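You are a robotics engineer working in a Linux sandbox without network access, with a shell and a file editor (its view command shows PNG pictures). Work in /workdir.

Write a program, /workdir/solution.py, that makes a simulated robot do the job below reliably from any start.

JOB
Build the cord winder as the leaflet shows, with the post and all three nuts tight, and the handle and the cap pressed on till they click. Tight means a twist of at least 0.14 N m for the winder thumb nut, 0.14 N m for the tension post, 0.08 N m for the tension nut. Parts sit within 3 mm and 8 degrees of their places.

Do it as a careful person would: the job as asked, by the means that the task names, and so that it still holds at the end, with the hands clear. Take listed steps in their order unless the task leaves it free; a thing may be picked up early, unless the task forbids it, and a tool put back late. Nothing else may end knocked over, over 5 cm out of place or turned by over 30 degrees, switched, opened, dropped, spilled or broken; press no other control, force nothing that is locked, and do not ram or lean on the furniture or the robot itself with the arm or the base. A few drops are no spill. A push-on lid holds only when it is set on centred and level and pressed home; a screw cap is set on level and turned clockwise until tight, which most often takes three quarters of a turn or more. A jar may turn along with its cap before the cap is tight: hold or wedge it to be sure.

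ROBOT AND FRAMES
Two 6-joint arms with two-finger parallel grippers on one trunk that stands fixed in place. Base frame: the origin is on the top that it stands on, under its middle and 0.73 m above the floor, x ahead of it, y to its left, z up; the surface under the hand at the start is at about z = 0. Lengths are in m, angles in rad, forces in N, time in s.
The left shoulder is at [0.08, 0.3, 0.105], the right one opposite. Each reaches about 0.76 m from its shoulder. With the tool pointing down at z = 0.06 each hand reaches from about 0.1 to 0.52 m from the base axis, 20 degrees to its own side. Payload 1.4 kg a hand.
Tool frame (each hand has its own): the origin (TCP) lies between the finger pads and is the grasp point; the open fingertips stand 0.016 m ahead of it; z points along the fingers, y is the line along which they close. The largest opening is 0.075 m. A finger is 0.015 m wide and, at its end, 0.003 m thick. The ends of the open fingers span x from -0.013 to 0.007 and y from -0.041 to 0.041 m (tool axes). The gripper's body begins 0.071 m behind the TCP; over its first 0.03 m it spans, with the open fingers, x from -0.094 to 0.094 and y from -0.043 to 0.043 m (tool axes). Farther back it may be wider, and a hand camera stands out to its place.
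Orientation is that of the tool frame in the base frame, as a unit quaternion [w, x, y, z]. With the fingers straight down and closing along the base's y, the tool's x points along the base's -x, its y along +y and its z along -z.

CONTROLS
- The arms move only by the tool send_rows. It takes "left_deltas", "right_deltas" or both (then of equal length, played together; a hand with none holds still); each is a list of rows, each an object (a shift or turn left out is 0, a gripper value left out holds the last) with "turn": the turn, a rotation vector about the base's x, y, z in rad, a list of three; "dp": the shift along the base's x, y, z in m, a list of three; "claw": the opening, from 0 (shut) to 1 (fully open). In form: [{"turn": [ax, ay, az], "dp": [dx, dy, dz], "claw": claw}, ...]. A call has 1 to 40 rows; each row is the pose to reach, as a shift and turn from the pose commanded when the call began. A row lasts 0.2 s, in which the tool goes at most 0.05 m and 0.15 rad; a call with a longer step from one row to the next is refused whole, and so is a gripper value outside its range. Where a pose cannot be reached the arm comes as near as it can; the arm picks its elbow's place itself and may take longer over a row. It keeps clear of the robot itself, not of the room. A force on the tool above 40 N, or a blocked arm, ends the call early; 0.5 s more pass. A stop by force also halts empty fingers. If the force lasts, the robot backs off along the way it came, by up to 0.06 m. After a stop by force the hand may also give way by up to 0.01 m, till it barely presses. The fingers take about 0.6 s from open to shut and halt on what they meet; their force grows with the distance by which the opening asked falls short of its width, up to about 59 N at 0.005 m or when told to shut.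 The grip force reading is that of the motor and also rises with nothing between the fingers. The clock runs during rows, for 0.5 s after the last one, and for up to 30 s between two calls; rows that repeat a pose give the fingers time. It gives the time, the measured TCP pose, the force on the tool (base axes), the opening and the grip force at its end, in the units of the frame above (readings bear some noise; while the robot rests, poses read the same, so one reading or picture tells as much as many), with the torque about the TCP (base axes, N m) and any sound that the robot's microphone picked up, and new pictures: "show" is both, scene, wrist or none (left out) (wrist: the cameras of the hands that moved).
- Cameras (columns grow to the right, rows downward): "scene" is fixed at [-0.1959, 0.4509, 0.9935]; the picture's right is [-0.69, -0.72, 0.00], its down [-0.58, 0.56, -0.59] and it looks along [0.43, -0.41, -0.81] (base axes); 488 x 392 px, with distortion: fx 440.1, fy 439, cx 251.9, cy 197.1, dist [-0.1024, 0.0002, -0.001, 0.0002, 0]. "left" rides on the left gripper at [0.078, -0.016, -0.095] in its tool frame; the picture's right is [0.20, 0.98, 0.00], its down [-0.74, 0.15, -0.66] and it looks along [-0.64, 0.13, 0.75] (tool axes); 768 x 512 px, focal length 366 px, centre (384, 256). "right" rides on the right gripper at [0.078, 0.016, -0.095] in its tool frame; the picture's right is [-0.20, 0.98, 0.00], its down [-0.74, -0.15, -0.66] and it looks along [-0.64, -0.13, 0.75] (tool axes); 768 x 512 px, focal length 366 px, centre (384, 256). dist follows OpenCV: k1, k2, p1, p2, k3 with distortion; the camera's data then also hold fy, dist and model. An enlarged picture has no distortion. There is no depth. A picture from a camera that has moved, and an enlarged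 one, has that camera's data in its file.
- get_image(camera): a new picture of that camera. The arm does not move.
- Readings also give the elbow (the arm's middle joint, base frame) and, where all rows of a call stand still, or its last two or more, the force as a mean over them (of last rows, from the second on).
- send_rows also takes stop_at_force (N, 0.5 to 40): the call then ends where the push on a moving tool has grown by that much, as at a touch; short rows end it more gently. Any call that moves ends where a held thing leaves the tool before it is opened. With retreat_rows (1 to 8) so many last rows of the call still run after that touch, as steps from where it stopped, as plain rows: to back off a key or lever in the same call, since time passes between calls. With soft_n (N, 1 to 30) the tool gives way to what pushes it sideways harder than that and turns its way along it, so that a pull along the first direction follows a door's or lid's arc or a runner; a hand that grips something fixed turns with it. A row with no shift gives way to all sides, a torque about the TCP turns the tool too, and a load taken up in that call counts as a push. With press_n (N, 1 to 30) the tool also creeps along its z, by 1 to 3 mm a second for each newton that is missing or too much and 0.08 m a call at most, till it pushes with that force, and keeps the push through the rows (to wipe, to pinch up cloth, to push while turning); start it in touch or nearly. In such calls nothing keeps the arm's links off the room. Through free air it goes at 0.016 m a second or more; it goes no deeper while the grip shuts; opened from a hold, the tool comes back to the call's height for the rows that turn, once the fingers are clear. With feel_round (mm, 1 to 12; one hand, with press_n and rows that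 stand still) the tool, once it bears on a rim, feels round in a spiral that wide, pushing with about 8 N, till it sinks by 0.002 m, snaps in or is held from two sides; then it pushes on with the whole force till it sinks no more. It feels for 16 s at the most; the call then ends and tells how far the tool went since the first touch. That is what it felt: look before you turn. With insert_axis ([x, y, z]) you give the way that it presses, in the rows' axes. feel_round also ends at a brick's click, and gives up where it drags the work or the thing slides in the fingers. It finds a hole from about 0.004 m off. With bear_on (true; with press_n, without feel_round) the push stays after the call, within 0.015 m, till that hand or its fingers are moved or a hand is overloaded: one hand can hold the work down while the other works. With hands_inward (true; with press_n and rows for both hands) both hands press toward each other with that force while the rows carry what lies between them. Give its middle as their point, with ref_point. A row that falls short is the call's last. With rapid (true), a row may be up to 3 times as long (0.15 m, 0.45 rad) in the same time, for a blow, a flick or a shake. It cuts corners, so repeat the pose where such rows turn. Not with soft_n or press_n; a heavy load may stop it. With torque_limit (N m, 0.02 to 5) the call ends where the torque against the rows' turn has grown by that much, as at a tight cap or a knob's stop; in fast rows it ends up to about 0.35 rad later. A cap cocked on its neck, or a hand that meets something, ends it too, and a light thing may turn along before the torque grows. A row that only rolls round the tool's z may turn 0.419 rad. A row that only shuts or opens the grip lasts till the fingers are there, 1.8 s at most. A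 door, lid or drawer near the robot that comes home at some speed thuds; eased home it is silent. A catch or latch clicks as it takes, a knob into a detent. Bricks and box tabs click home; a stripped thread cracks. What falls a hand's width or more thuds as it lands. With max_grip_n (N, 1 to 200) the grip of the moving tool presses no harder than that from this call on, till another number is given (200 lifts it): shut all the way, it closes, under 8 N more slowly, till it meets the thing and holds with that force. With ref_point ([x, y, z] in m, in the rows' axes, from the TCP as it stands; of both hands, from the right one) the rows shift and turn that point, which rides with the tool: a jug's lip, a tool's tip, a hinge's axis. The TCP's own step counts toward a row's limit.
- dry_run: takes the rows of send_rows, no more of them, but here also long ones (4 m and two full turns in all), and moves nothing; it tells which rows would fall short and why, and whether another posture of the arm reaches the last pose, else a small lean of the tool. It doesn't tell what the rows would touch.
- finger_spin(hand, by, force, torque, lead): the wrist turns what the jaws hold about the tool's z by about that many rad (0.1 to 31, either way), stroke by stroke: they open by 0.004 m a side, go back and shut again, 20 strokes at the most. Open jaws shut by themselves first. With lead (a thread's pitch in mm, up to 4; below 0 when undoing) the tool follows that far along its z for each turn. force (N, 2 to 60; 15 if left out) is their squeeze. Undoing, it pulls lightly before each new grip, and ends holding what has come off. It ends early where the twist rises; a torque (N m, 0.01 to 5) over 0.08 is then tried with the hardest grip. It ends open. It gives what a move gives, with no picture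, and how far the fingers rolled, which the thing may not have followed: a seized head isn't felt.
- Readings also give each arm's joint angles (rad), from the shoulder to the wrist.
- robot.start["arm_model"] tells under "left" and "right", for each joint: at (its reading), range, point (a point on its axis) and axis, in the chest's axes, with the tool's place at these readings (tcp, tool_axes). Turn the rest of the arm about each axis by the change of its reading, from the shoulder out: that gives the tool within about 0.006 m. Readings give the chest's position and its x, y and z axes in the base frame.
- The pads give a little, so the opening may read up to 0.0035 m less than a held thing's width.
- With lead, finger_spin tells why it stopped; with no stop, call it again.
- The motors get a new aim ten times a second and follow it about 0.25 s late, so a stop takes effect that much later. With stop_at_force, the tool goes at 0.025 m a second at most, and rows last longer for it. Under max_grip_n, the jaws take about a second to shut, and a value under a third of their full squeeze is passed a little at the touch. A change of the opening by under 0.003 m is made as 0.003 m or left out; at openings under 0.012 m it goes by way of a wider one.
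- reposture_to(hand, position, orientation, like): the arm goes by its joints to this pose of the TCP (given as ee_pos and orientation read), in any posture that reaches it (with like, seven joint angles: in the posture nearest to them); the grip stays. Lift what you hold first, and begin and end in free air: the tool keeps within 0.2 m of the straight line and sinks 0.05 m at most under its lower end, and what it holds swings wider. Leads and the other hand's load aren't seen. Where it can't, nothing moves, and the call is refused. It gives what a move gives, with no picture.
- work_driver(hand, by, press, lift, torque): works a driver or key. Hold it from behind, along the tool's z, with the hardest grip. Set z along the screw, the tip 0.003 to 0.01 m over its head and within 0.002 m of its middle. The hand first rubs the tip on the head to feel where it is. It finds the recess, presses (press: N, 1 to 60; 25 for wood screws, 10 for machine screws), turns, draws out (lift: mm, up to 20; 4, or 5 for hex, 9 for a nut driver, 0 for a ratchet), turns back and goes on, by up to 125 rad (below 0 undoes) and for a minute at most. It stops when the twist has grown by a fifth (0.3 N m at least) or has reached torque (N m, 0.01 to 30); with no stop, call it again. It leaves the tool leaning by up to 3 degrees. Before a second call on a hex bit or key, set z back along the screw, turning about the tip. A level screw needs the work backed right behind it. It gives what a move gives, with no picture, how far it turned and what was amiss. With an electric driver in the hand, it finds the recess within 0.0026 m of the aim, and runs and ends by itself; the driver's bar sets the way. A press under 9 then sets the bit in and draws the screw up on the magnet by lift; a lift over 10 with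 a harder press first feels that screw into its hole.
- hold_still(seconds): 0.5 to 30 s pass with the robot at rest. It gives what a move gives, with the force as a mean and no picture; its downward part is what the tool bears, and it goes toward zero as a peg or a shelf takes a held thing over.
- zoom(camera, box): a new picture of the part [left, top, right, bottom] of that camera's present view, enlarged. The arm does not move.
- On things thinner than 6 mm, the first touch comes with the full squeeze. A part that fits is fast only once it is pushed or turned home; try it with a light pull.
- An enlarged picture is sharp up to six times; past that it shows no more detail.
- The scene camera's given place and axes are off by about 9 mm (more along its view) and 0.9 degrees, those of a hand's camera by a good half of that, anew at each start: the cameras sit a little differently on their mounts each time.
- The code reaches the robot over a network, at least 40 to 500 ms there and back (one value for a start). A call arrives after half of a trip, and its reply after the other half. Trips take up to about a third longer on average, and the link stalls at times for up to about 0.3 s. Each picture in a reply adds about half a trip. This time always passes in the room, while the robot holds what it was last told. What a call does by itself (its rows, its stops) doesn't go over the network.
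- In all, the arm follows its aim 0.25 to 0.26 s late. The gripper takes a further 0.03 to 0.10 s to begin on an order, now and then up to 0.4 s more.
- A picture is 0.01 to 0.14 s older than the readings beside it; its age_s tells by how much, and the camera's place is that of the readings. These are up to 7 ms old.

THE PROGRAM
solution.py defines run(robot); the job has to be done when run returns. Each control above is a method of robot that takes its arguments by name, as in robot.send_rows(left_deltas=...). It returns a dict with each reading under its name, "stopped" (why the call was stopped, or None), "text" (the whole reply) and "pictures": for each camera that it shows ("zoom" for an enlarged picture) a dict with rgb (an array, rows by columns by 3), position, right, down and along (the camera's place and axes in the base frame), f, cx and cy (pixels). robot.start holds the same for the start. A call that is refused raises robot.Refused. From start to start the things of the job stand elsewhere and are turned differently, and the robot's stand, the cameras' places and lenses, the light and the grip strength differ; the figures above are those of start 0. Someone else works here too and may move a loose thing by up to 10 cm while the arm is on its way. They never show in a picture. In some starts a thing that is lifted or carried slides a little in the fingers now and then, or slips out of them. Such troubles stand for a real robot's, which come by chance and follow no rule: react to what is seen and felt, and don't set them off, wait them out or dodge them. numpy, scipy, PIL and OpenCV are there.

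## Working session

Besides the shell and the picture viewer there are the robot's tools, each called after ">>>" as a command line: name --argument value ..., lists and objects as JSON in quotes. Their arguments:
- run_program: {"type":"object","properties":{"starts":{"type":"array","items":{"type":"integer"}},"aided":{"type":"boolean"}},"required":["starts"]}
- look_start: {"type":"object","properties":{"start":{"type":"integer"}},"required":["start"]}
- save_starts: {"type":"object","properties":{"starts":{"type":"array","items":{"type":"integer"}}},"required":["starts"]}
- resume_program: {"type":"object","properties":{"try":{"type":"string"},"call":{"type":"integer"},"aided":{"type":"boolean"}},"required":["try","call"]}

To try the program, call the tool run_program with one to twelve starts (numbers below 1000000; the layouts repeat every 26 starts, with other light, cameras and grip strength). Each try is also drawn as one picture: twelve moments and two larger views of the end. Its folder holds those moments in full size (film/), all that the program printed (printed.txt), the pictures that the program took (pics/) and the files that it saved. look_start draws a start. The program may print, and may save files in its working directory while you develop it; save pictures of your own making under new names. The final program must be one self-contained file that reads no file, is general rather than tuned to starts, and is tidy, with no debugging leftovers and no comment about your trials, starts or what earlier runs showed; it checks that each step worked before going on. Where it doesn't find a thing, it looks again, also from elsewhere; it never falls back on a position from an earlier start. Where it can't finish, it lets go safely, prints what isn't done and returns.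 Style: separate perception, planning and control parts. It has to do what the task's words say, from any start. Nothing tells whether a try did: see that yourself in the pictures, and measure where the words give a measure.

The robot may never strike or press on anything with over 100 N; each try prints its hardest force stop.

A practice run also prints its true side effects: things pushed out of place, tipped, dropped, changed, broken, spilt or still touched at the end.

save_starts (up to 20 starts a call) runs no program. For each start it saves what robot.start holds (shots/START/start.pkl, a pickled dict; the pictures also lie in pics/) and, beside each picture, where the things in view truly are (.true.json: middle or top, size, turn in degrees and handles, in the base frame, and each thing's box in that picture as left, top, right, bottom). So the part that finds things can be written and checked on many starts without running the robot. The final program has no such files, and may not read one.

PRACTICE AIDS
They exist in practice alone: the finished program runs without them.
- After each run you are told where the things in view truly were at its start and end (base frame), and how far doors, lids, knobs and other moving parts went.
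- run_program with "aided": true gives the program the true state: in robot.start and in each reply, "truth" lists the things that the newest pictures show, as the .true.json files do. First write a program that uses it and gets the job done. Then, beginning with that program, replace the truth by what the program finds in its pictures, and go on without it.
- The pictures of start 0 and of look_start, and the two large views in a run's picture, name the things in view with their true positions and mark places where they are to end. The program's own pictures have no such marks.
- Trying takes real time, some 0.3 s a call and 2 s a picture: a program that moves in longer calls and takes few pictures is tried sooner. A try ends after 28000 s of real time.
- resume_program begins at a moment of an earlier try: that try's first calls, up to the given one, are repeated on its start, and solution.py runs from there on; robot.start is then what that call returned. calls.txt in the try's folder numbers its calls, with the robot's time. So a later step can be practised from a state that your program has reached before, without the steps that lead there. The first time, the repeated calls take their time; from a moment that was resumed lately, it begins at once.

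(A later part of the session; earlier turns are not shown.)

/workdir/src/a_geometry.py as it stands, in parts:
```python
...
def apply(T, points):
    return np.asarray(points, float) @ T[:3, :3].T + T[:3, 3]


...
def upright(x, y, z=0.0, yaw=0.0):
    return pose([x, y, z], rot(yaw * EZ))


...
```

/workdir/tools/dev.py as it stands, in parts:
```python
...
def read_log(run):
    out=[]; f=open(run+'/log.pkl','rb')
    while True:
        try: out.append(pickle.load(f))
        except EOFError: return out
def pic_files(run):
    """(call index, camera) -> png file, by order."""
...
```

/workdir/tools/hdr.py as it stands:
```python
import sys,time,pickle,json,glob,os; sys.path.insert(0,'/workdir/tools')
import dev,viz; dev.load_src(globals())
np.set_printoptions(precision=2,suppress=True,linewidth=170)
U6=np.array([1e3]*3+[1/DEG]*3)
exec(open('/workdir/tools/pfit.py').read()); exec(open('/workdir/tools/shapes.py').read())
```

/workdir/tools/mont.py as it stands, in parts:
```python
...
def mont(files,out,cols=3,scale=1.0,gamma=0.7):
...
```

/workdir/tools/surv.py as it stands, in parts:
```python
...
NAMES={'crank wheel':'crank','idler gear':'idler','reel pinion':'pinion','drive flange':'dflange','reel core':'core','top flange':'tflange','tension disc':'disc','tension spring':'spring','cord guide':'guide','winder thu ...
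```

View /workdir/start0/pics/000_scene.png

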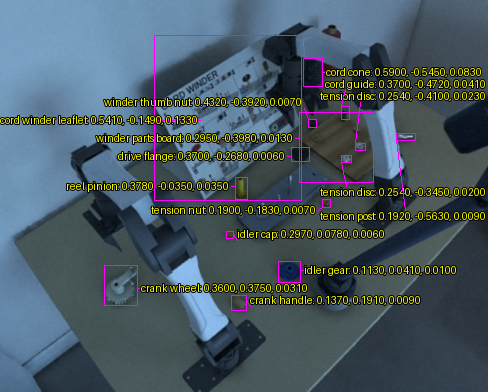

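View /workdir/v/a.png

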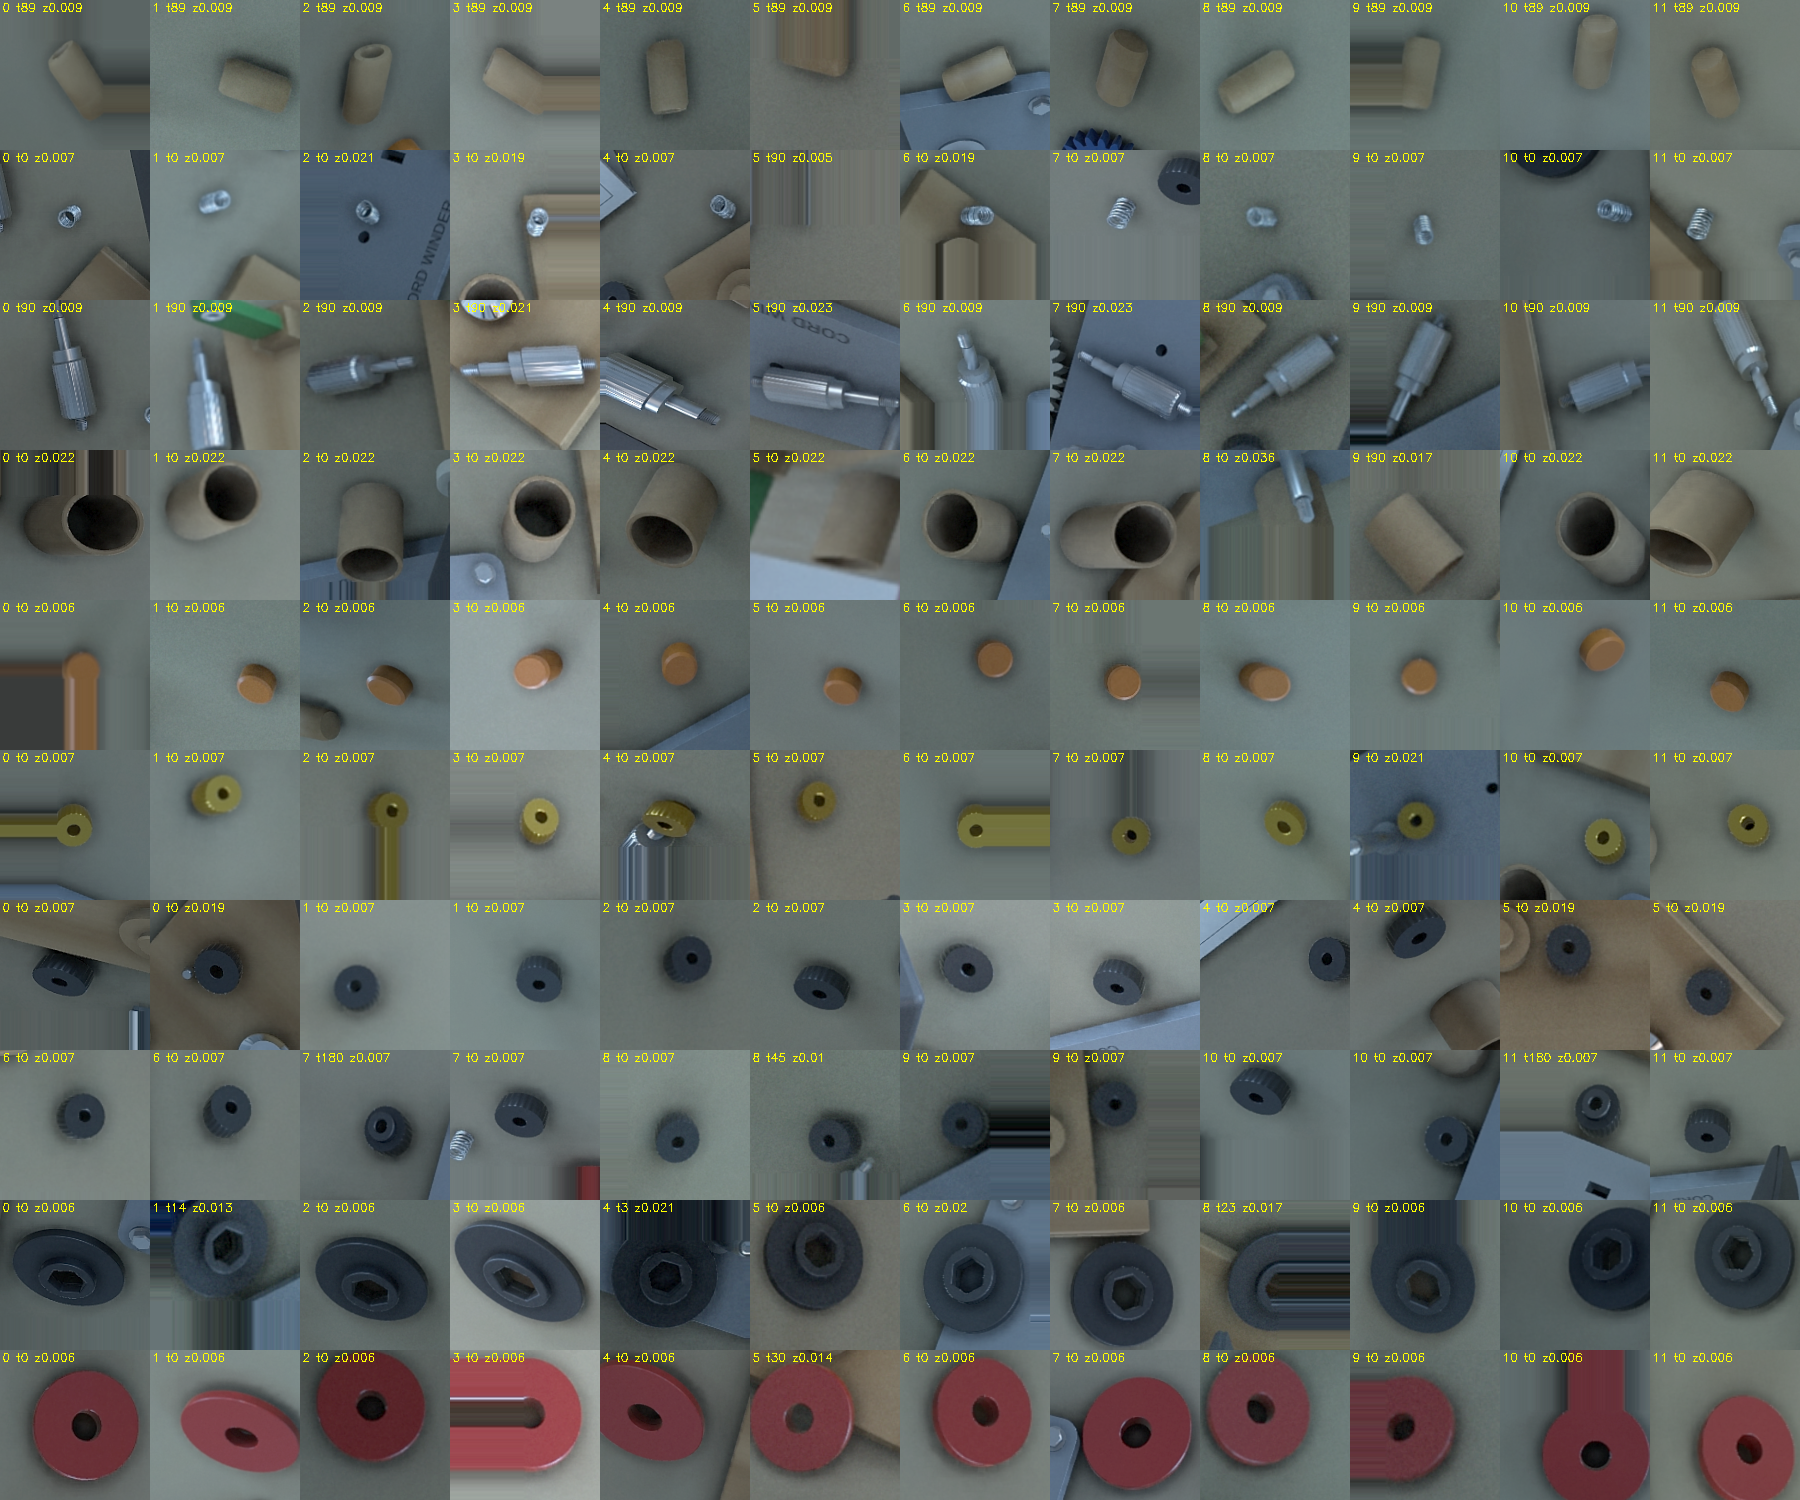

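```bash
cd /workdir && cat exp/raw.py exp/e3.py exp/e4.py tools/viz.py tools/t3.py tools/crops.py tools/mont.py; ls runs runs/006_start0 runs/006_start0/pics | head -120
```

```text
class Raw:
    def __init__(s,robot,side):
        s.r=robot; s.side=side; s.k=Kinematics(side,robot.start)
        s.q=s.k.from_reading(robot.start[side+'_joint angles'])
    def reposture(s,q):
        T=s.k.forward(q); x,y,z,w=Rotation.from_matrix(T[:3,:3]).as_quat()
        r=s.r.reposture_to(hand=s.side,position=list(T[:3,3]),orientation=[w,x,y,z]); s.q=q.copy()
        s.r.note('cmd',side=s.side,q=q); return r
    def go(s,q,extra=0,claw=None,speed=1,**kw):
        assert s.k.margin(q)>0.005,(q,)
        T0=s.k.forward(s.q); n=1
        while True:
            Ts=[s.k.forward(s.q+(q-s.q)*i/n) for i in range(n+1)]
            D=np.array([difference(b,a) for a,b in zip(Ts,Ts[1:])])
            if np.linalg.norm(D[:,:3],axis=1).max()<0.04*speed and np.linalg.norm(D[:,3:],axis=1).max()<0.14*speed: break
            n+=1
        rows=[]
        for T in Ts[1:]+[Ts[-1]]*extra:
            d=difference(T,T0); rows.append({'dp':d[:3].tolist(),'turn':d[3:].tolist()})
            if claw is not None: rows[-1]['claw']=claw
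        r=s.r.send_rows(**{s.side+'_deltas':rows},**kw); s.q=q.copy()
        s.r.note('cmd',side=s.side,q=q); return r
    def tool(s,p,roll=0,tilt=0,side_tilt=0):
        az=azimuth(np.array(p)-s.k.origin)
        return pose(p,rot(az*EZ)@rot(-tilt*EY)@rot(side_tilt*EX)@rot(roll*EZ)@s.k.TOOL[:3,:3])
PARTS0={'crank':([0.36,0.375,0.031],.065),'idler':([0.113,0.041,0.01],.034),'pinion':([0.378,-0.035,0.035],.045),'dflange':([0.37,-0.268,0.006],.034),
'core':([0.147,-0.445,0.022],.033),'tflange':([0.295,-0.6,0.006],.034),'disc1':([0.254,-0.345,0.02],.02),'disc2':([0.254,-0.41,0.023],.02),'guide':([0.37,-0.472,0.041],.04),
'nut':([0.236,-0.456,0.019],.018),'cap':([0.297,0.078,0.006],.015),'handle':([0.137,0.191,0.009],.025),'post':([0.192,-0.563,0.009],.042),'tnut':([0.19,-0.183,0.007],.016),
'hole':([0.307,-0.465,0.02],.02),'pin':([0.25,-0.458,0.02],.02),'boss':([.37,-.345,.02],.025),'spR':([.28,-.12,.085],.025),'spI':([.28,-.08,.03],.025),'spC':([.28,-.02,.05],.03),'slot':([.28,-.205,.014],.035)}
def run(robot):
    robot=dev.Recorder(robot)
    R=Raw(robot,'right'); Lf=Raw(robot,'left')
    R.reposture(R.k.inverse(R.tool([0.32,-0.3,0.15],tilt=0.1)))
    Lf.reposture(Lf.k.inverse(Lf.tool([0.32,0.3,0.15],tilt=0.1)))
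    def look(a,p,names,**kw):
        r=a.go(a.k.inverse(a.tool(p,**kw)),extra=4,show='wrist')
        pic=Picture(r['pictures'][a.side])
        for nm in names.split():
            c,rad=PARTS0[nm]; s=apply(inv(pic.read_pose),c); u,v=pic.project(s); h=max(43,pic.f*rad/s[2]+14)
            if not(0<u<768 and 0<v<512): print('out',nm,p,u,v); continue
            u=np.clip(u,1.5*h,768-1.5*h); v=np.clip(v,h,512-h)
            robot.zoom(camera=a.side,box=[int(u-1.5*h),int(v-h),int(u+1.5*h),int(v+h)]); robot.note('part',name=nm)
    def scene(a):
        p=Picture(robot.start['pictures']['scene']); u,v=p.project(apply(inv(p.read_pose),apply(a.k.forward(a.q),[0,0,-0.09])))
        u=np.clip(u,75,488-75); v=np.clip(v,60,392-60)
        robot.zoom(camera='scene',box=[int(u-75),int(v-60),int(u+75),int(v+60)]); robot.note('part',name='gripper')
    look(R,[0.27,-0.37,0.10],'disc1 disc2 nut hole pin',tilt=0.05)
    look(R,[0.27,-0.40,0.12],'disc1 disc2 guide hole boss dflange',tilt=0.25)
    look(R,[0.37,-0.47,0.13],'guide boss hole',tilt=0.1,roll=-0.6)
    look(R,[0.30,-0.60,0.08],'tflange post',tilt=0.05,roll=0.3)
    look(R,[0.20,-0.57,0.08],'post tflange',tilt=0.05)
    look(R,[0.20,-0.57,0.08],'post tflange guide',tilt=0.05,roll=1.5)
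    look(R,[0.13,-0.52,0.10],'core post',tilt=0.0,roll=1.7)
    look(R,[0.15,-0.56,0.10],'core',tilt=0.1,roll=0)
    look(R,[0.10,-0.66,0.08],'',tilt=0.05)
    for claw in (1,0.7,0.4,0.15,0):
        R.go(R.q,extra=4,claw=claw,show='wrist')
        robot.zoom(camera='right',box=[240,170,540,370]); robot.note('part',name='fingers')
    R.go(R.q,extra=2,claw=1)
    look(R,[0.27,-0.45,0.14],'nut pin disc2 disc1',tilt=0.05,roll=1.9)
    look(R,[0.37,-0.30,0.10],'dflange boss',tilt=0.05)
    look(R,[0.22,-0.20,0.10],'tnut slot spR',tilt=0.0,roll=-0.6)
    look(R,[0.19,-0.13,0.15],'spR spI spC pinion slot',tilt=0.2,roll=-0.9); scene(R)
    look(R,[0.29,-0.10,0.15],'spR spI spC pinion',tilt=0.05,roll=-0.3); scene(R)
    look(R,[0.29,-0.08,0.15],'spR spI spC pinion',tilt=0.05,roll=0.9); scene(R)
    look(R,[0.20,-0.10,0.15],'spR slot tnut',tilt=0.05,roll=-1.9); scene(R)
    look(R,[0.13,-0.02,0.08],'idler',tilt=0.05); scene(R)
    look(R,[0.15,0.05,0.08],'idler handle',tilt=0.05); scene(R)
    look(R,[0.30,-0.3,0.15],'',tilt=0.1)
    look(Lf,[0.36,0.375,0.13],'crank',tilt=0.05)
    look(Lf,[0.26,0.34,0.12],'crank',tilt=0.15)
    look(Lf,[0.35,0.40,0.13],'crank',tilt=0.05,roll=1.5); scene(Lf)
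    look(Lf,[0.33,0.33,0.13],'crank',tilt=0.05,roll=-1.6); scene(Lf)
    look(Lf,[0.30,0.08,0.08],'cap pinion',tilt=0.05)
    look(Lf,[0.25,0.12,0.06],'cap',tilt=0.1)
    look(Lf,[0.16,0.13,0.10],'handle idler',tilt=0.0,roll=-0.6)
    look(Lf,[0.2,0.19,0.10],'handle',tilt=0.0,roll=-1.9)
VIEWS=[[-1.25,-0.3,0.0,-0.15,0.5,-1.9],[-0.55,-0.1,-0.1,-0.3,0.6,-1.8],[0.2,-0.2,-0.1,-0.1,0.6,-1.9],[0.75,-0.55,0.45,-0.1,0.0,0.0],
 [1.05,-0.4,0.2,-0.15,-0.6,1.9],[0.45,-0.3,0.1,-0.15,-0.8,1.9],[-0.75,-0.5,0.3,-0.15,-0.7,1.6]]
def run(robot):
    robot=dev.Recorder(robot)
    A={s:Raw(robot,s) for s in('right','left')}
    mir=lambda s,q:np.array(q)*([1]*6 if s=='right' else [-1,1,1,1,-1,-1])
    for s,a in A.items():
        a.reposture(np.r_[a.q[0],-0.45,0.4,-0.1,0,0])
    A['left'].go(mir('left',[-1.3,-0.5,0.4,-0.1,0,0]))
    for s,a in A.items():
        for i,q in enumerate(VIEWS):
            r=a.go(mir(s,q),extra=3,claw=(1,.2)[i%2],show='wrist'); robot.note('view',side=s,i=i)
            for u in(0,384):
                for v in(0,256): robot.zoom(camera=s,box=[u,v,u+384,v+256])
        a.go(mir(s,[-1.3,-0.5,0.4,-0.1,0,0]),show='scene')
import cv2, numpy as np, os
def overlay(g,pic,items,gamma=0.7,scale=1,others=(),count=700,crop=None):
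    im=(255*(pic.rgb[:,:,::-1]/255.)**gamma).astype(np.uint8)
    allpx=[]
    for it in items:
        mesh,T=it[:2]
        e=g['Edges'](pic,mesh,T,others,count)
        if len(e): allpx.append((e.drawn(T)[0],it[2] if len(it)>2 else (0,255,0)))
    x0=y0=0
    if crop is not None and allpx:
        P=np.vstack([p for p,c in allpx]); c=(P.min(0)+P.max(0))/2; h=max(np.ptp(P,axis=0).max()/2*1.25,20)
        x0,y0=c-h; scale=crop/(2*h)
        im=cv2.warpAffine(im,np.array([[scale,0,-x0*scale],[0,scale,-y0*scale]]),(crop,crop),flags=cv2.INTER_CUBIC)
    elif scale!=1:
        im=cv2.warpAffine(im,np.array([[scale,0,0],[0,scale,0]],float),(int(pic.width*scale),int(pic.height*scale)),flags=cv2.INTER_CUBIC)
    im=np.ascontiguousarray(im)
    for P,c in allpx:
        for p in (P-[x0,y0])*scale:
            x,y=int(round(p[0])),int(round(p[1]))
            if 0<=x<im.shape[1] and 0<=y<im.shape[0]: im[y,x]=c; im[y,min(x+1,im.shape[1]-1)]=c
    return im
def sheet(ims,out,cols,labels=None):
    if os.path.exists(out): os.remove(out)
    h=max(i.shape[0] for i in ims); w=max(i.shape[1] for i in ims)
    M=np.zeros(((len(ims)+cols-1)//cols*h,cols*w,3),np.uint8)
    for k,i in enumerate(ims):
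        i=np.ascontiguousarray(i)
        if labels: cv2.putText(i,str(labels[k]),(3,12),0,0.42,(0,255,255),1)
        M[k//cols*h:k//cols*h+i.shape[0],k%cols*w:k%cols*w+i.shape[1]]=i
    cv2.imwrite(out,M)
exec(open('/workdir/tools/hdr.py').read()); exec(open('tools/surv.py').read())
out={}; E=[]
for s in range(12):
    cal,V,truth=load_views(s)
    for side,a in cal.arms.items(): a.mount=fit_mount([v for v in V if v.side==side][:3])[0]
    todo=V[2:]+V[:2]
    for rnd in range(2): todo=[v for v in todo if not sight_plate(cal,v)]
    for sd,a in cal.arms.items():
        if sum(x[0]==sd for x in cal.sightings)>3: E.append((sd,a.errors))
    out[s]=cal.state,cal.covariance,cal.sightings and [(a,b,c,vars(d),e) for a,b,c,d,e in cal.sightings],{sd:a.mount for sd,a in cal.arms.items()}
pickle.dump(out,open('v/cals.pkl','wb'))
for sd in cal.arms:
    A=np.array([e for s_,e in E if s_==sd])*np.r_[[1/DEG]*6,[1e3]*6,[1/DEG]*4,U6,U6]; print(sd,len(A),'\n',A.mean(0),'\n',A.std(0))
exec(open('/workdir/tools/hdr.py').read()); exec(open('tools/surv.py').read())
want=sys.argv[1].split(','); ims={w:[] for w in want}
for s in range(12):
    cal,V,truth=load_cal(s)
    for th in truth:
        nm=NAMES.get(th['name'])
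        if nm not in want: continue
        c=np.array(th['centre']); best=None
        for v in V[2:]:
            px=v.pixels(c); d=np.linalg.norm(v.camera[:3,3]-c)
            if apply(inv(v.camera),c)[2]>.05 and v.picture.contains(px,25) and not v.hand_mask(v.picture,22)[int(px[1]),int(px[0])] and (best is None or d<best[0]): best=d,v
        if not best: print(s,nm,'unseen'); continue
        v=best[1]; S=apply(inv(v.camera),c)
        p=max((Picture(t) for t in v.tiles()),key=lambda p:-np.abs((p.project(S)-[384,256])/[384,256]).max())
        h=p.f*.04/S[2]; w=p.window(p.project(S),h,75/h)
        im=(255*(w.rgb[:150,:150,::-1]/255.)**.7).astype(np.uint8).copy(); cv2.putText(im,f"{s} t{th['tilt']} z{th['centre'][2]}",(2,11),0,.38,(0,255,255),1); ims[nm].append(im)
viz.sheet([i for w in want for i in ims[w]],'v/a.png',12)
import sys, cv2, numpy as np
def mont(files,out,cols=3,scale=1.0,gamma=0.7):
    import os
    if os.path.exists(out): os.remove(out)
    ims=[]
    for f in files:
        im=cv2.imread(f) if isinstance(f,str) else f
        im=(255*(im/255.)**gamma).astype(np.uint8)
        if scale!=1: im=cv2.resize(im,None,fx=scale,fy=scale,interpolation=cv2.INTER_AREA if scale<1 else cv2.INTER_CUBIC)
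        if isinstance(f,str): cv2.putText(im,f[-34:],(3,12),0,0.42,(0,255,255),1)
        ims.append(im)
    h=max(i.shape[0] for i in ims); w=max(i.shape[1] for i in ims)
    rows=(len(ims)+cols-1)//cols
    M=np.zeros((rows*h,cols*w,3),np.uint8)
    for k,i in enumerate(ims):
        M[k//cols*h:k//cols*h+i.shape[0],k%cols*w:k%cols*w+i.shape[1]]=i
    cv2.imwrite(out,M)
if __name__=='__main__':
    mont(sys.argv[4:],sys.argv[1],int(sys.argv[2]),float(sys.argv[3]))
runs:
002_start1
003_start5
004_start0
005_start0
006_start0
007_start0
007_start1
007_start10
007_start11
007_start2
007_start3
007_start4
007_start5
007_start6
007_start7
007_start8
007_start9

runs/006_start0:
calls.txt
film
film.png
log.pkl
pics
printed.txt
solution.py

runs/006_start0/pics:
000_left.json
000_left.png
000_right.json
000_right.png
000_scene.json
000_scene.png
003_right.json
003_right.png
004_zoom.json
004_zoom.png
006_zoom.json
006_zoom.png
007_zoom.json
007_zoom.png
008_zoom.json
008_zoom.png
009_zoom.json
009_zoom.png
010_right.json
010_right.png
011_zoom.json
011_zoom.png
012_zoom.json
012_zoom.png
014_zoom.json
014_zoom.png
015_zoom.json
015_zoom.png
016_zoom.json
016_zoom.png
017_right.json
017_right.png
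018_zoom.json
018_zoom.png
019_zoom.json
019_zoom.png
021_right.json
021_right.png
022_zoom.json
022_zoom.png
023_right.json
023_right.png
025_zoom.json
025_zoom.png
026_zoom.json
026_zoom.png
027_right.json
027_right.png
029_zoom.json
029_zoom.png
030_zoom.json
030_zoom.png
031_zoom.json
031_zoom.png
032_right.json
032_right.png
033_zoom.json
033_zoom.png
034_zoom.json
034_zoom.png
035_right.json
035_right.png
037_right.json
037_right.png
038_right.json
038_right.png
039_zoom.json
039_zoom.png
040_right.json
040_right.png
042_zoom.json
042_zoom.png
043_right.json
043_right.png
044_zoom.json
044_zoom.png
045_right.json
045_right.png
047_zoom.json
047_zoom.png
048_right.json
048_right.png
049_zoom.json
049_zoom.png
052_right.json
052_right.png
054_zoom.json
054_zoom.png
055_zoom.json
055_zoom.png
056_zoom.json
```

```bash
cd /workdir && cat tools/pfit.py tools/parts0.py && python3 - <<'E'
import pickle
P=pickle.load(open('v/parts.pkl','rb'))
for k,v in P.items(): print(k,{a:round(float(b),2) for a,b in v.items()})
import sys; sys.path.insert(0,'tools'); import dev,mont,cv2
run='runs/006_start0'; L=dev.read_log(run); F=dev.pic_files(run)
fs=[F[n,'zoom'] for n,name,kw,r,t in L if name=='note:part' and kw['name'] in('handle','pin','hole','disc1','post')]
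print(len(fs)); mont.mont(fs[:16],'v/a.png',4,0.5)
print([t for t in dev.read_log('runs/007_start0')[0][3]['truth']][:2] if isinstance(dev.read_log('runs/007_start0')[0][3]['truth'],list) else list(dev.read_log('runs/007_start0')[0][3]['truth'].items())[0][1][:2])
E
```

```text
def param_fit(build,params,groups,free,reaches=(8,5,4,3,2.5,2,2),count=600,psig=2.0,verbose=True):
    """groups: dicts with T, views=[(picture, arg, others[, pre])], spread(6x6); build(params,arg)->Mesh"""
    params=dict(params); p0=np.array([params[k] for k in free],float)
    for g in groups: g.setdefault('prior',g['T'].copy())
    for reach in reaches:
        cache={}
        def meshes(arg):
            if arg not in cache:
                m=build(params,arg); cache[arg]=(m,np.array([(build({**params,k:params[k]+.01},arg).vertices-m.vertices)/.01 for k in free]).reshape(len(free),-1,3))
            return cache[arg]
        data=[]
        for g in groups:
            Js=[];Ks=[];os_=[];ws=[]
            for pic,arg,others in g['views']:
                m,dV=meshes(arg); e=Edges(pic,m,g['T'],others,count); ends,al=m.last_samples
                if len(e)<8: continue
                ends,al=ends[e.keep],al[e.keep]
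                o,w,nrm=e.search(g['T'],reach); J=e.jacobian(g['T'],nrm)
                dP=dV[:,ends[:,0]]*(1-al)[:,None]+dV[:,ends[:,1]]*al[:,None]
                Ks.append(np.einsum('kni,ni->nk',dP,J[:,:3]@g['T'][:3,:3])); Js.append(J); os_.append(o); ws.append(w)
            data.append((np.vstack(Js),np.vstack(Ks),np.hstack(os_),np.hstack(ws)) if Js else None)
        sc=max(.3*reach,.6); dp=np.zeros(len(free)); steps=[np.zeros(6) for g in groups]
        for it in range(6):
            H=np.eye(len(free))/psig**2; b=-(np.array([params[k] for k in free])-p0)/psig**2; keep=[]
            for g,d,s in zip(groups,data,steps):
                if d is None: keep.append(None); continue
                J,K,o,w=d; r=o-J@s-K@dp; a=w/(1+(r/sc)**2)**1.5/sc**2*.2
                g['support']=(w*(abs(r)<1.2)).mean()
                Fm=np.linalg.inv(g['spread']); A=np.linalg.inv((J.T*a)@J+Fm); B=(J.T*a)@K; c=J.T@(a*o)-Fm@difference(g['T'],g['prior'])
                g['info']=(J.T*a)@J
                H+=(K.T*a)@K-B.T@A@B; b+=K.T@(a*o)-B.T@A@c; keep.append((A,B,c))
            dp=np.linalg.solve(H,b); steps=[np.zeros(6) if k is None else k[0]@(k[2]-k[1]@dp) for k in keep]
        for k,v in zip(free,dp): params[k]+=v
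        for g,s in zip(groups,steps): g['T']=nudged(g['T'],s)
    if verbose:
        sd=np.sqrt(np.diag(np.linalg.inv(H)))
        print(' '.join(f'{k}={params[k]:.2f}'+(f'(±{s:.1f})' if s>.25 else '') for k,s in zip(free,sd)))
        print('support',np.array([g.get('support',0) for g in groups]))
    return params
class NS:
    def __init__(s,d): s.__dict__.update(d)
exec(open('/workdir/tools/hdr.py').read())
run='/workdir/runs/006_start0'; L=dev.read_log(run); F=dev.pic_files(run)
fp,TT=pickle.load(open('v/fingers2.pkl','rb'))
occ={'right':[(fingers(fp,(.075,'right')),TT),(body(.075,'right'),TT)]}
TL=inv(nominal_mount(L[0][3] if False else pickle.load(open('shots/0/start.pkl','rb')),'left'))@nudged(np.eye(4),np.array([-2.89,3.86,3.39,-.23,-.87,-.44])/U6)
occ['left']=[(fingers(fp,(.075,'left')),TL),(body(.075,'left'),TL)]
def up(x,y,z,yaw): return pose([x,y,z],rot(EZ*yaw*DEG))
PW={'idler':up(.113,.041,0,-129),'crank':up(.36,.375,0,273)@pose([-.011,0,0]),'pinion':up(.378,-.035,0,163),'dflange':up(.37,-.268,0,-70),'core':up(.147,-.445,0,0),'tflange':up(.295,-.6,0,0),'nut':up(.236,-.456,.012,0),'tnut':up(.19,-.183,0,0),'cap':up(.297,.078,0,0),'disc1':up(.254,-.345,.017,0),'disc2':up(.254,-.41,.021,0),'guide':up(.37,-.472,.013,-90),'post':up(.192,-.563,.009,0)@pose([0,0,0],rot(EY*np.pi/2))@pose([0,0,-.035])}
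sides={n:kw['camera'] for n,name,kw,r,t in L if name=='zoom'}
ims=[];lab=[]; res=pickle.load(open('v/parts.pkl','rb')) if os.path.exists('v/parts.pkl') else {}
for name in sys.argv[1].split(','):
    p,fixed,b=SH[name]; build=lambda p,a=0:Mesh(*b(NS(p))); m=build(p); groups=[]
    yaws={'idler':np.arange(0,18,3),'crank':np.arange(-9,10,3),'pinion':np.arange(0,60,5),'dflange':np.arange(0,60,8),'post':np.arange(0,360,6)}.get(name,[0])
    for n,nm,kw,r,t in L:
        if nm=='note:part' and kw['name']==name:
            pic=Picture(dev.load_pic(run,n,'zoom',L,F)); o=occ[sides[n]]; T0=inv(pic.read_pose)@PW[name]; c=apply(T0,m.centre); sz=pic.f*m.size/c[2]
            w=pic.window(pic.project(c),sz+.022*pic.f/c[2],45/sz); cands=[]
            for y in yaws:
                for sc in(.96,1,1.04):
                    T=inv(pic.read_pose)@turned(PW[name],EZ*y*DEG,apply(PW[name],m.centre) if name=='post' else None); T=shifted(T,c*(sc-1))
                    cands.append(slide_search(w,m,T,int(.018*w.f/c[2]),o))
            cands.sort(key=lambda c:-c[0]); sp=np.diag([.005]*3+[.05]*3)**2
            f=max((fit_edges(pic,m,T,T,sp,o,reaches=(14,10,6,4,3)) for s,T in cands[:3]),key=lambda f:f.support)
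            if f.visible>.45: groups.append(dict(T=f.pose,prior=f.pose,views=[(pic,0,o)],spread=sp,n=n))
    print(name); p=param_fit(build,p,groups,[k for k in p if k not in fixed.split()],reaches=(10,8,6,5,4,3,3,2,2),count=900,psig=1.5)
    res[name]=p
    for g in groups[:3]:
        pic,_,o=g['views'][0]; ims.append(viz.overlay(globals(),pic,[(build(p),g['T'])],others=o,crop=330,count=450)); lab.append(name)
pickle.dump(res,open('v/parts.pkl','wb')); viz.sheet(ims,'v/a.png',5,lab)
idler {'t0': -3.23, 'w0': 2.36, 'w1': 2.05, 't2': 2.87, 'w2': 0.65, 'h': 9.88, 'rh': 10.31, 'H': 20.0, 'rb': 5.47}
crank {'t0': -3.39, 'w0': 2.39, 'w1': 2.02, 't2': 2.63, 'w2': 0.69, 'h': 9.43, 'rh': 12.81, 'H': 38.02, 'rb': 5.34, 'za': 29.74, 'wa': 9.06, 'xa': 50.51, 'rp': 3.02, 'Hp': 62.0}
pinion {'t0': -3.61, 'w0': 2.41, 'w1': 1.86, 't2': 2.28, 'w2': 0.64, 'h': 9.57, 'rc': 11.08, 'hc': 13.25, 'af': 15.76, 'hh': 19.09, 'rt': 7.59, 'H': 70.0, 'rb': 5.34}
dflange {'R': 28.0, 'h': 4.8, 'rh': 14.03, 'H': 10.97, 'af': 17.28}
core {'R': 17.37, 'ri': 14.75, 'H': 44.0}
tflange {'R': 28.0, 'h': 6.98, 'rh': 13.5, 'H': 12.0, 'rb': 7.93}
nut {'R': 11.8, 'h': 3.99, 'rh': 7.0, 'H': 14.0, 'rb': 3.38}
tnut {'R': 9.8, 'h': 3.94, 'rh': 6.0, 'H': 13.0, 'rb': 3.41}
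cap {'R': 9.0, 'h': 9.92, 'rt': 7.57, 'H': 11.15}
disc1 {'R': 14.0, 't': 0.0, 'rf': 8.5, 'H': 3.69, 'rb': 3.39}
disc2 {'R': 14.0, 't': 0.0, 'rf': 8.5, 'H': 4.5, 'rb': 3.34, 'zf': 0.86}
post {'r0': 2.71, 'z1': 7.28, 'R': 9.0, 'z2': 37.24, 'r2': 7.91, 'z3': 43.52, 'r3': 2.46, 'H': 70.0}
guide {'t': 3.85, 'w': 9.17, 'z0': 12.0, 'zc': 48.85, 're': 5.14}
12
[{'name': 'crank wheel', 'centre': [0.36, 0.375, 0.031], 'size': [0.096, 0.074, 0.062], 'yaw': 93.0, 'tilt': 0, 'foot_top_z': [0.0, 0.062]}, {'name': 'idler gear', 'centre': [0.113, 0.041, 0.01], 'size': [0.054, 0.054, 0.02], 'yaw': -129.0, 'tilt': 0, 'foot_top_z': [0.0, 0.02]}]
```

View /workdir/v/a.png

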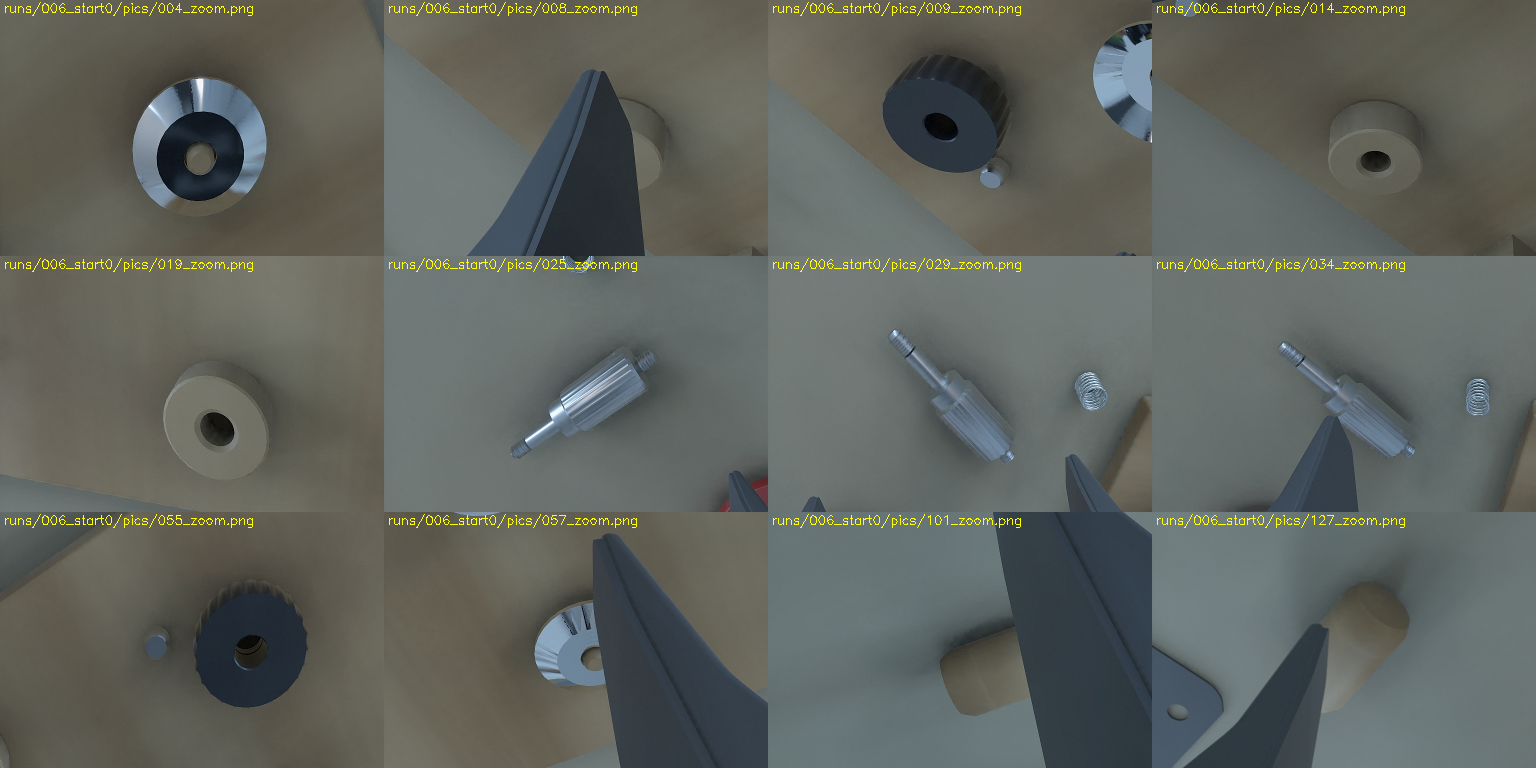

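```bash
cd /workdir && python3 - <<'E'
exec(open('/workdir/tools/hdr.py').read()); exec(open('tools/surv.py').read())
from collections import defaultdict
D=defaultdict(set); TT={}
for s in range(12):
    L=dev.read_log(f'runs/007_start{s}'); T={}
    for n,name,kw,r,t in L:
        for th in r.get('truth') or []:
            T[th['name'],tuple(th['centre'])]=th; D[th['name']].add((tuple(th['size']),th['tilt']))
    TT[s]=list(T.values())
for k,v in D.items(): print(k,sorted(v)[:5])
print({k for s in TT for th in TT[s] for k in th})
for s in TT:
    l=[th for th in TT[s] if 'leaflet' in th['name']][0]; F=inv(upright(*l['centre'][:2],0,l['yaw']*DEG))
    print(s,len(TT[s]),l['centre'],l['yaw'],[ (apply(F,th['centre'])[:2]*1000).round().tolist() for th in TT[s] if 'cone' in th['name']], 'nearest parts', sorted([(apply(F,th['centre'])[1::-1]*1000).round().tolist() for th in TT[s] if th['name'] in NAMES])[-2:])
pickle.dump(TT,open('v/truth.pkl','wb'))
print([th for th in TT[0] if th['name'] in('crank handle','tension post')],[th for th in TT[2] if th['name'] in('crank handle','tension post')])
E
```

```text
crank wheel [((0.096, 0.074, 0.062), 0)]
idler gear [((0.054, 0.054, 0.02), 0)]
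reel pinion [((0.034, 0.034, 0.07), 0)]
drive flange [((0.056, 0.056, 0.012), 0), ((0.056, 0.056, 0.012), 3), ((0.056, 0.056, 0.012), 14), ((0.056, 0.056, 0.012), 23)]
tension disc [((0.028, 0.028, 0.005), 0), ((0.028, 0.028, 0.005), 180)]
cord guide [((0.008, 0.018, 0.057), 0)]
idler cap [((0.018, 0.018, 0.011), 0)]
crank handle [((0.019, 0.019, 0.036), 89)]
winder thumb nut [((0.024, 0.024, 0.014), 0), ((0.024, 0.024, 0.014), 45), ((0.024, 0.024, 0.014), 180)]
tension post [((0.018, 0.018, 0.07), 90)]
tension nut [((0.02, 0.02, 0.013), 0)]
winder parts board [((0.185, 0.226, 0.025), 0)]
cord winder leaflet [((0.42, 0.193, 0.265), 0)]
cord cone [((0.095, 0.095, 0.165), 0)]
reel core [((0.033, 0.034, 0.044), 0), ((0.033, 0.034, 0.044), 90)]
top flange [((0.056, 0.056, 0.012), 0), ((0.056, 0.056, 0.012), 30)]
tension spring [((0.009, 0.01, 0.014), 0), ((0.009, 0.01, 0.014), 90)]
{'centre', 'yaw', 'tilt', 'name', 'foot_top_z', 'size'}
0 20 [0.541, -0.149, 0.133] -86.0 [[284.0, 39.0], [398.0, 21.0]] nearest parts [[-144.0, -535.0], [-126.0, 235.0]]
1 18 [0.53, 0.126, 0.133] -45.0 [] nearest parts [[-136.0, 369.0], [-75.0, 286.0]]
2 18 [0.575, 0.083, 0.133] -45.0 [] nearest parts [[-195.0, 324.0], [-112.0, 309.0]]
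3 18 [0.528, -0.032, 0.133] -45.0 [] nearest parts [[-161.0, 213.0], [-95.0, 247.0]]
4 19 [0.545, 0.158, 0.133] -87.0 [[455.0, 21.0]] nearest parts [[-134.0, 253.0], [-89.0, -322.0]]
5 18 [0.562, -0.225, 0.133] -88.0 [] nearest parts [[-77.0, 443.0], [-43.0, -307.0]]
6 18 [0.526, 0.103, 0.133] -41.0 [] nearest parts [[-163.0, 227.0], [-106.0, -274.0]]
7 18 [0.538, 0.097, 0.133] -44.0 [] nearest parts [[-171.0, -146.0], [-170.0, 36.0]]
8 19 [0.61, 0.132, 0.133] -88.0 [[428.0, 15.0]] nearest parts [[-163.0, 33.0], [-161.0, -172.0]]
9 19 [0.551, -0.123, 0.133] -92.0 [[305.0, 60.0]] nearest parts [[-195.0, 16.0], [-60.0, 295.0]]
10 18 [0.552, 0.069, 0.133] -48.0 [] nearest parts [[-89.0, 294.0], [-55.0, 348.0]]
11 18 [0.564, 0.08, 0.133] -43.0 [] nearest parts [[-158.0, -20.0], [-126.0, -296.0]]
[{'name': 'crank handle', 'centre': [0.137, 0.191, 0.009], 'size': [0.019, 0.019, 0.036], 'yaw': -176.0, 'tilt': 89, 'foot_top_z': [0.0, 0.019]}, {'name': 'tension post', 'centre': [0.192, -0.563, 0.009], 'size': [0.018, 0.018, 0.07], 'yaw': -130.0, 'tilt': 90, 'foot_top_z': [0.0, 0.018]}] [{'name': 'crank handle', 'centre': [0.085, -0.071, 0.009], 'size': [0.019, 0.019, 0.036], 'yaw': -133.0, 'tilt': 89, 'foot_top_z': [0.0, 0.019]}, {'name': 'tension post', 'centre': [0.714, -0.215, 0.009], 'size': [0.018, 0.018, 0.07], 'yaw': -142.0, 'tilt': 90, 'foot_top_z': [0.0, 0.018]}]
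```

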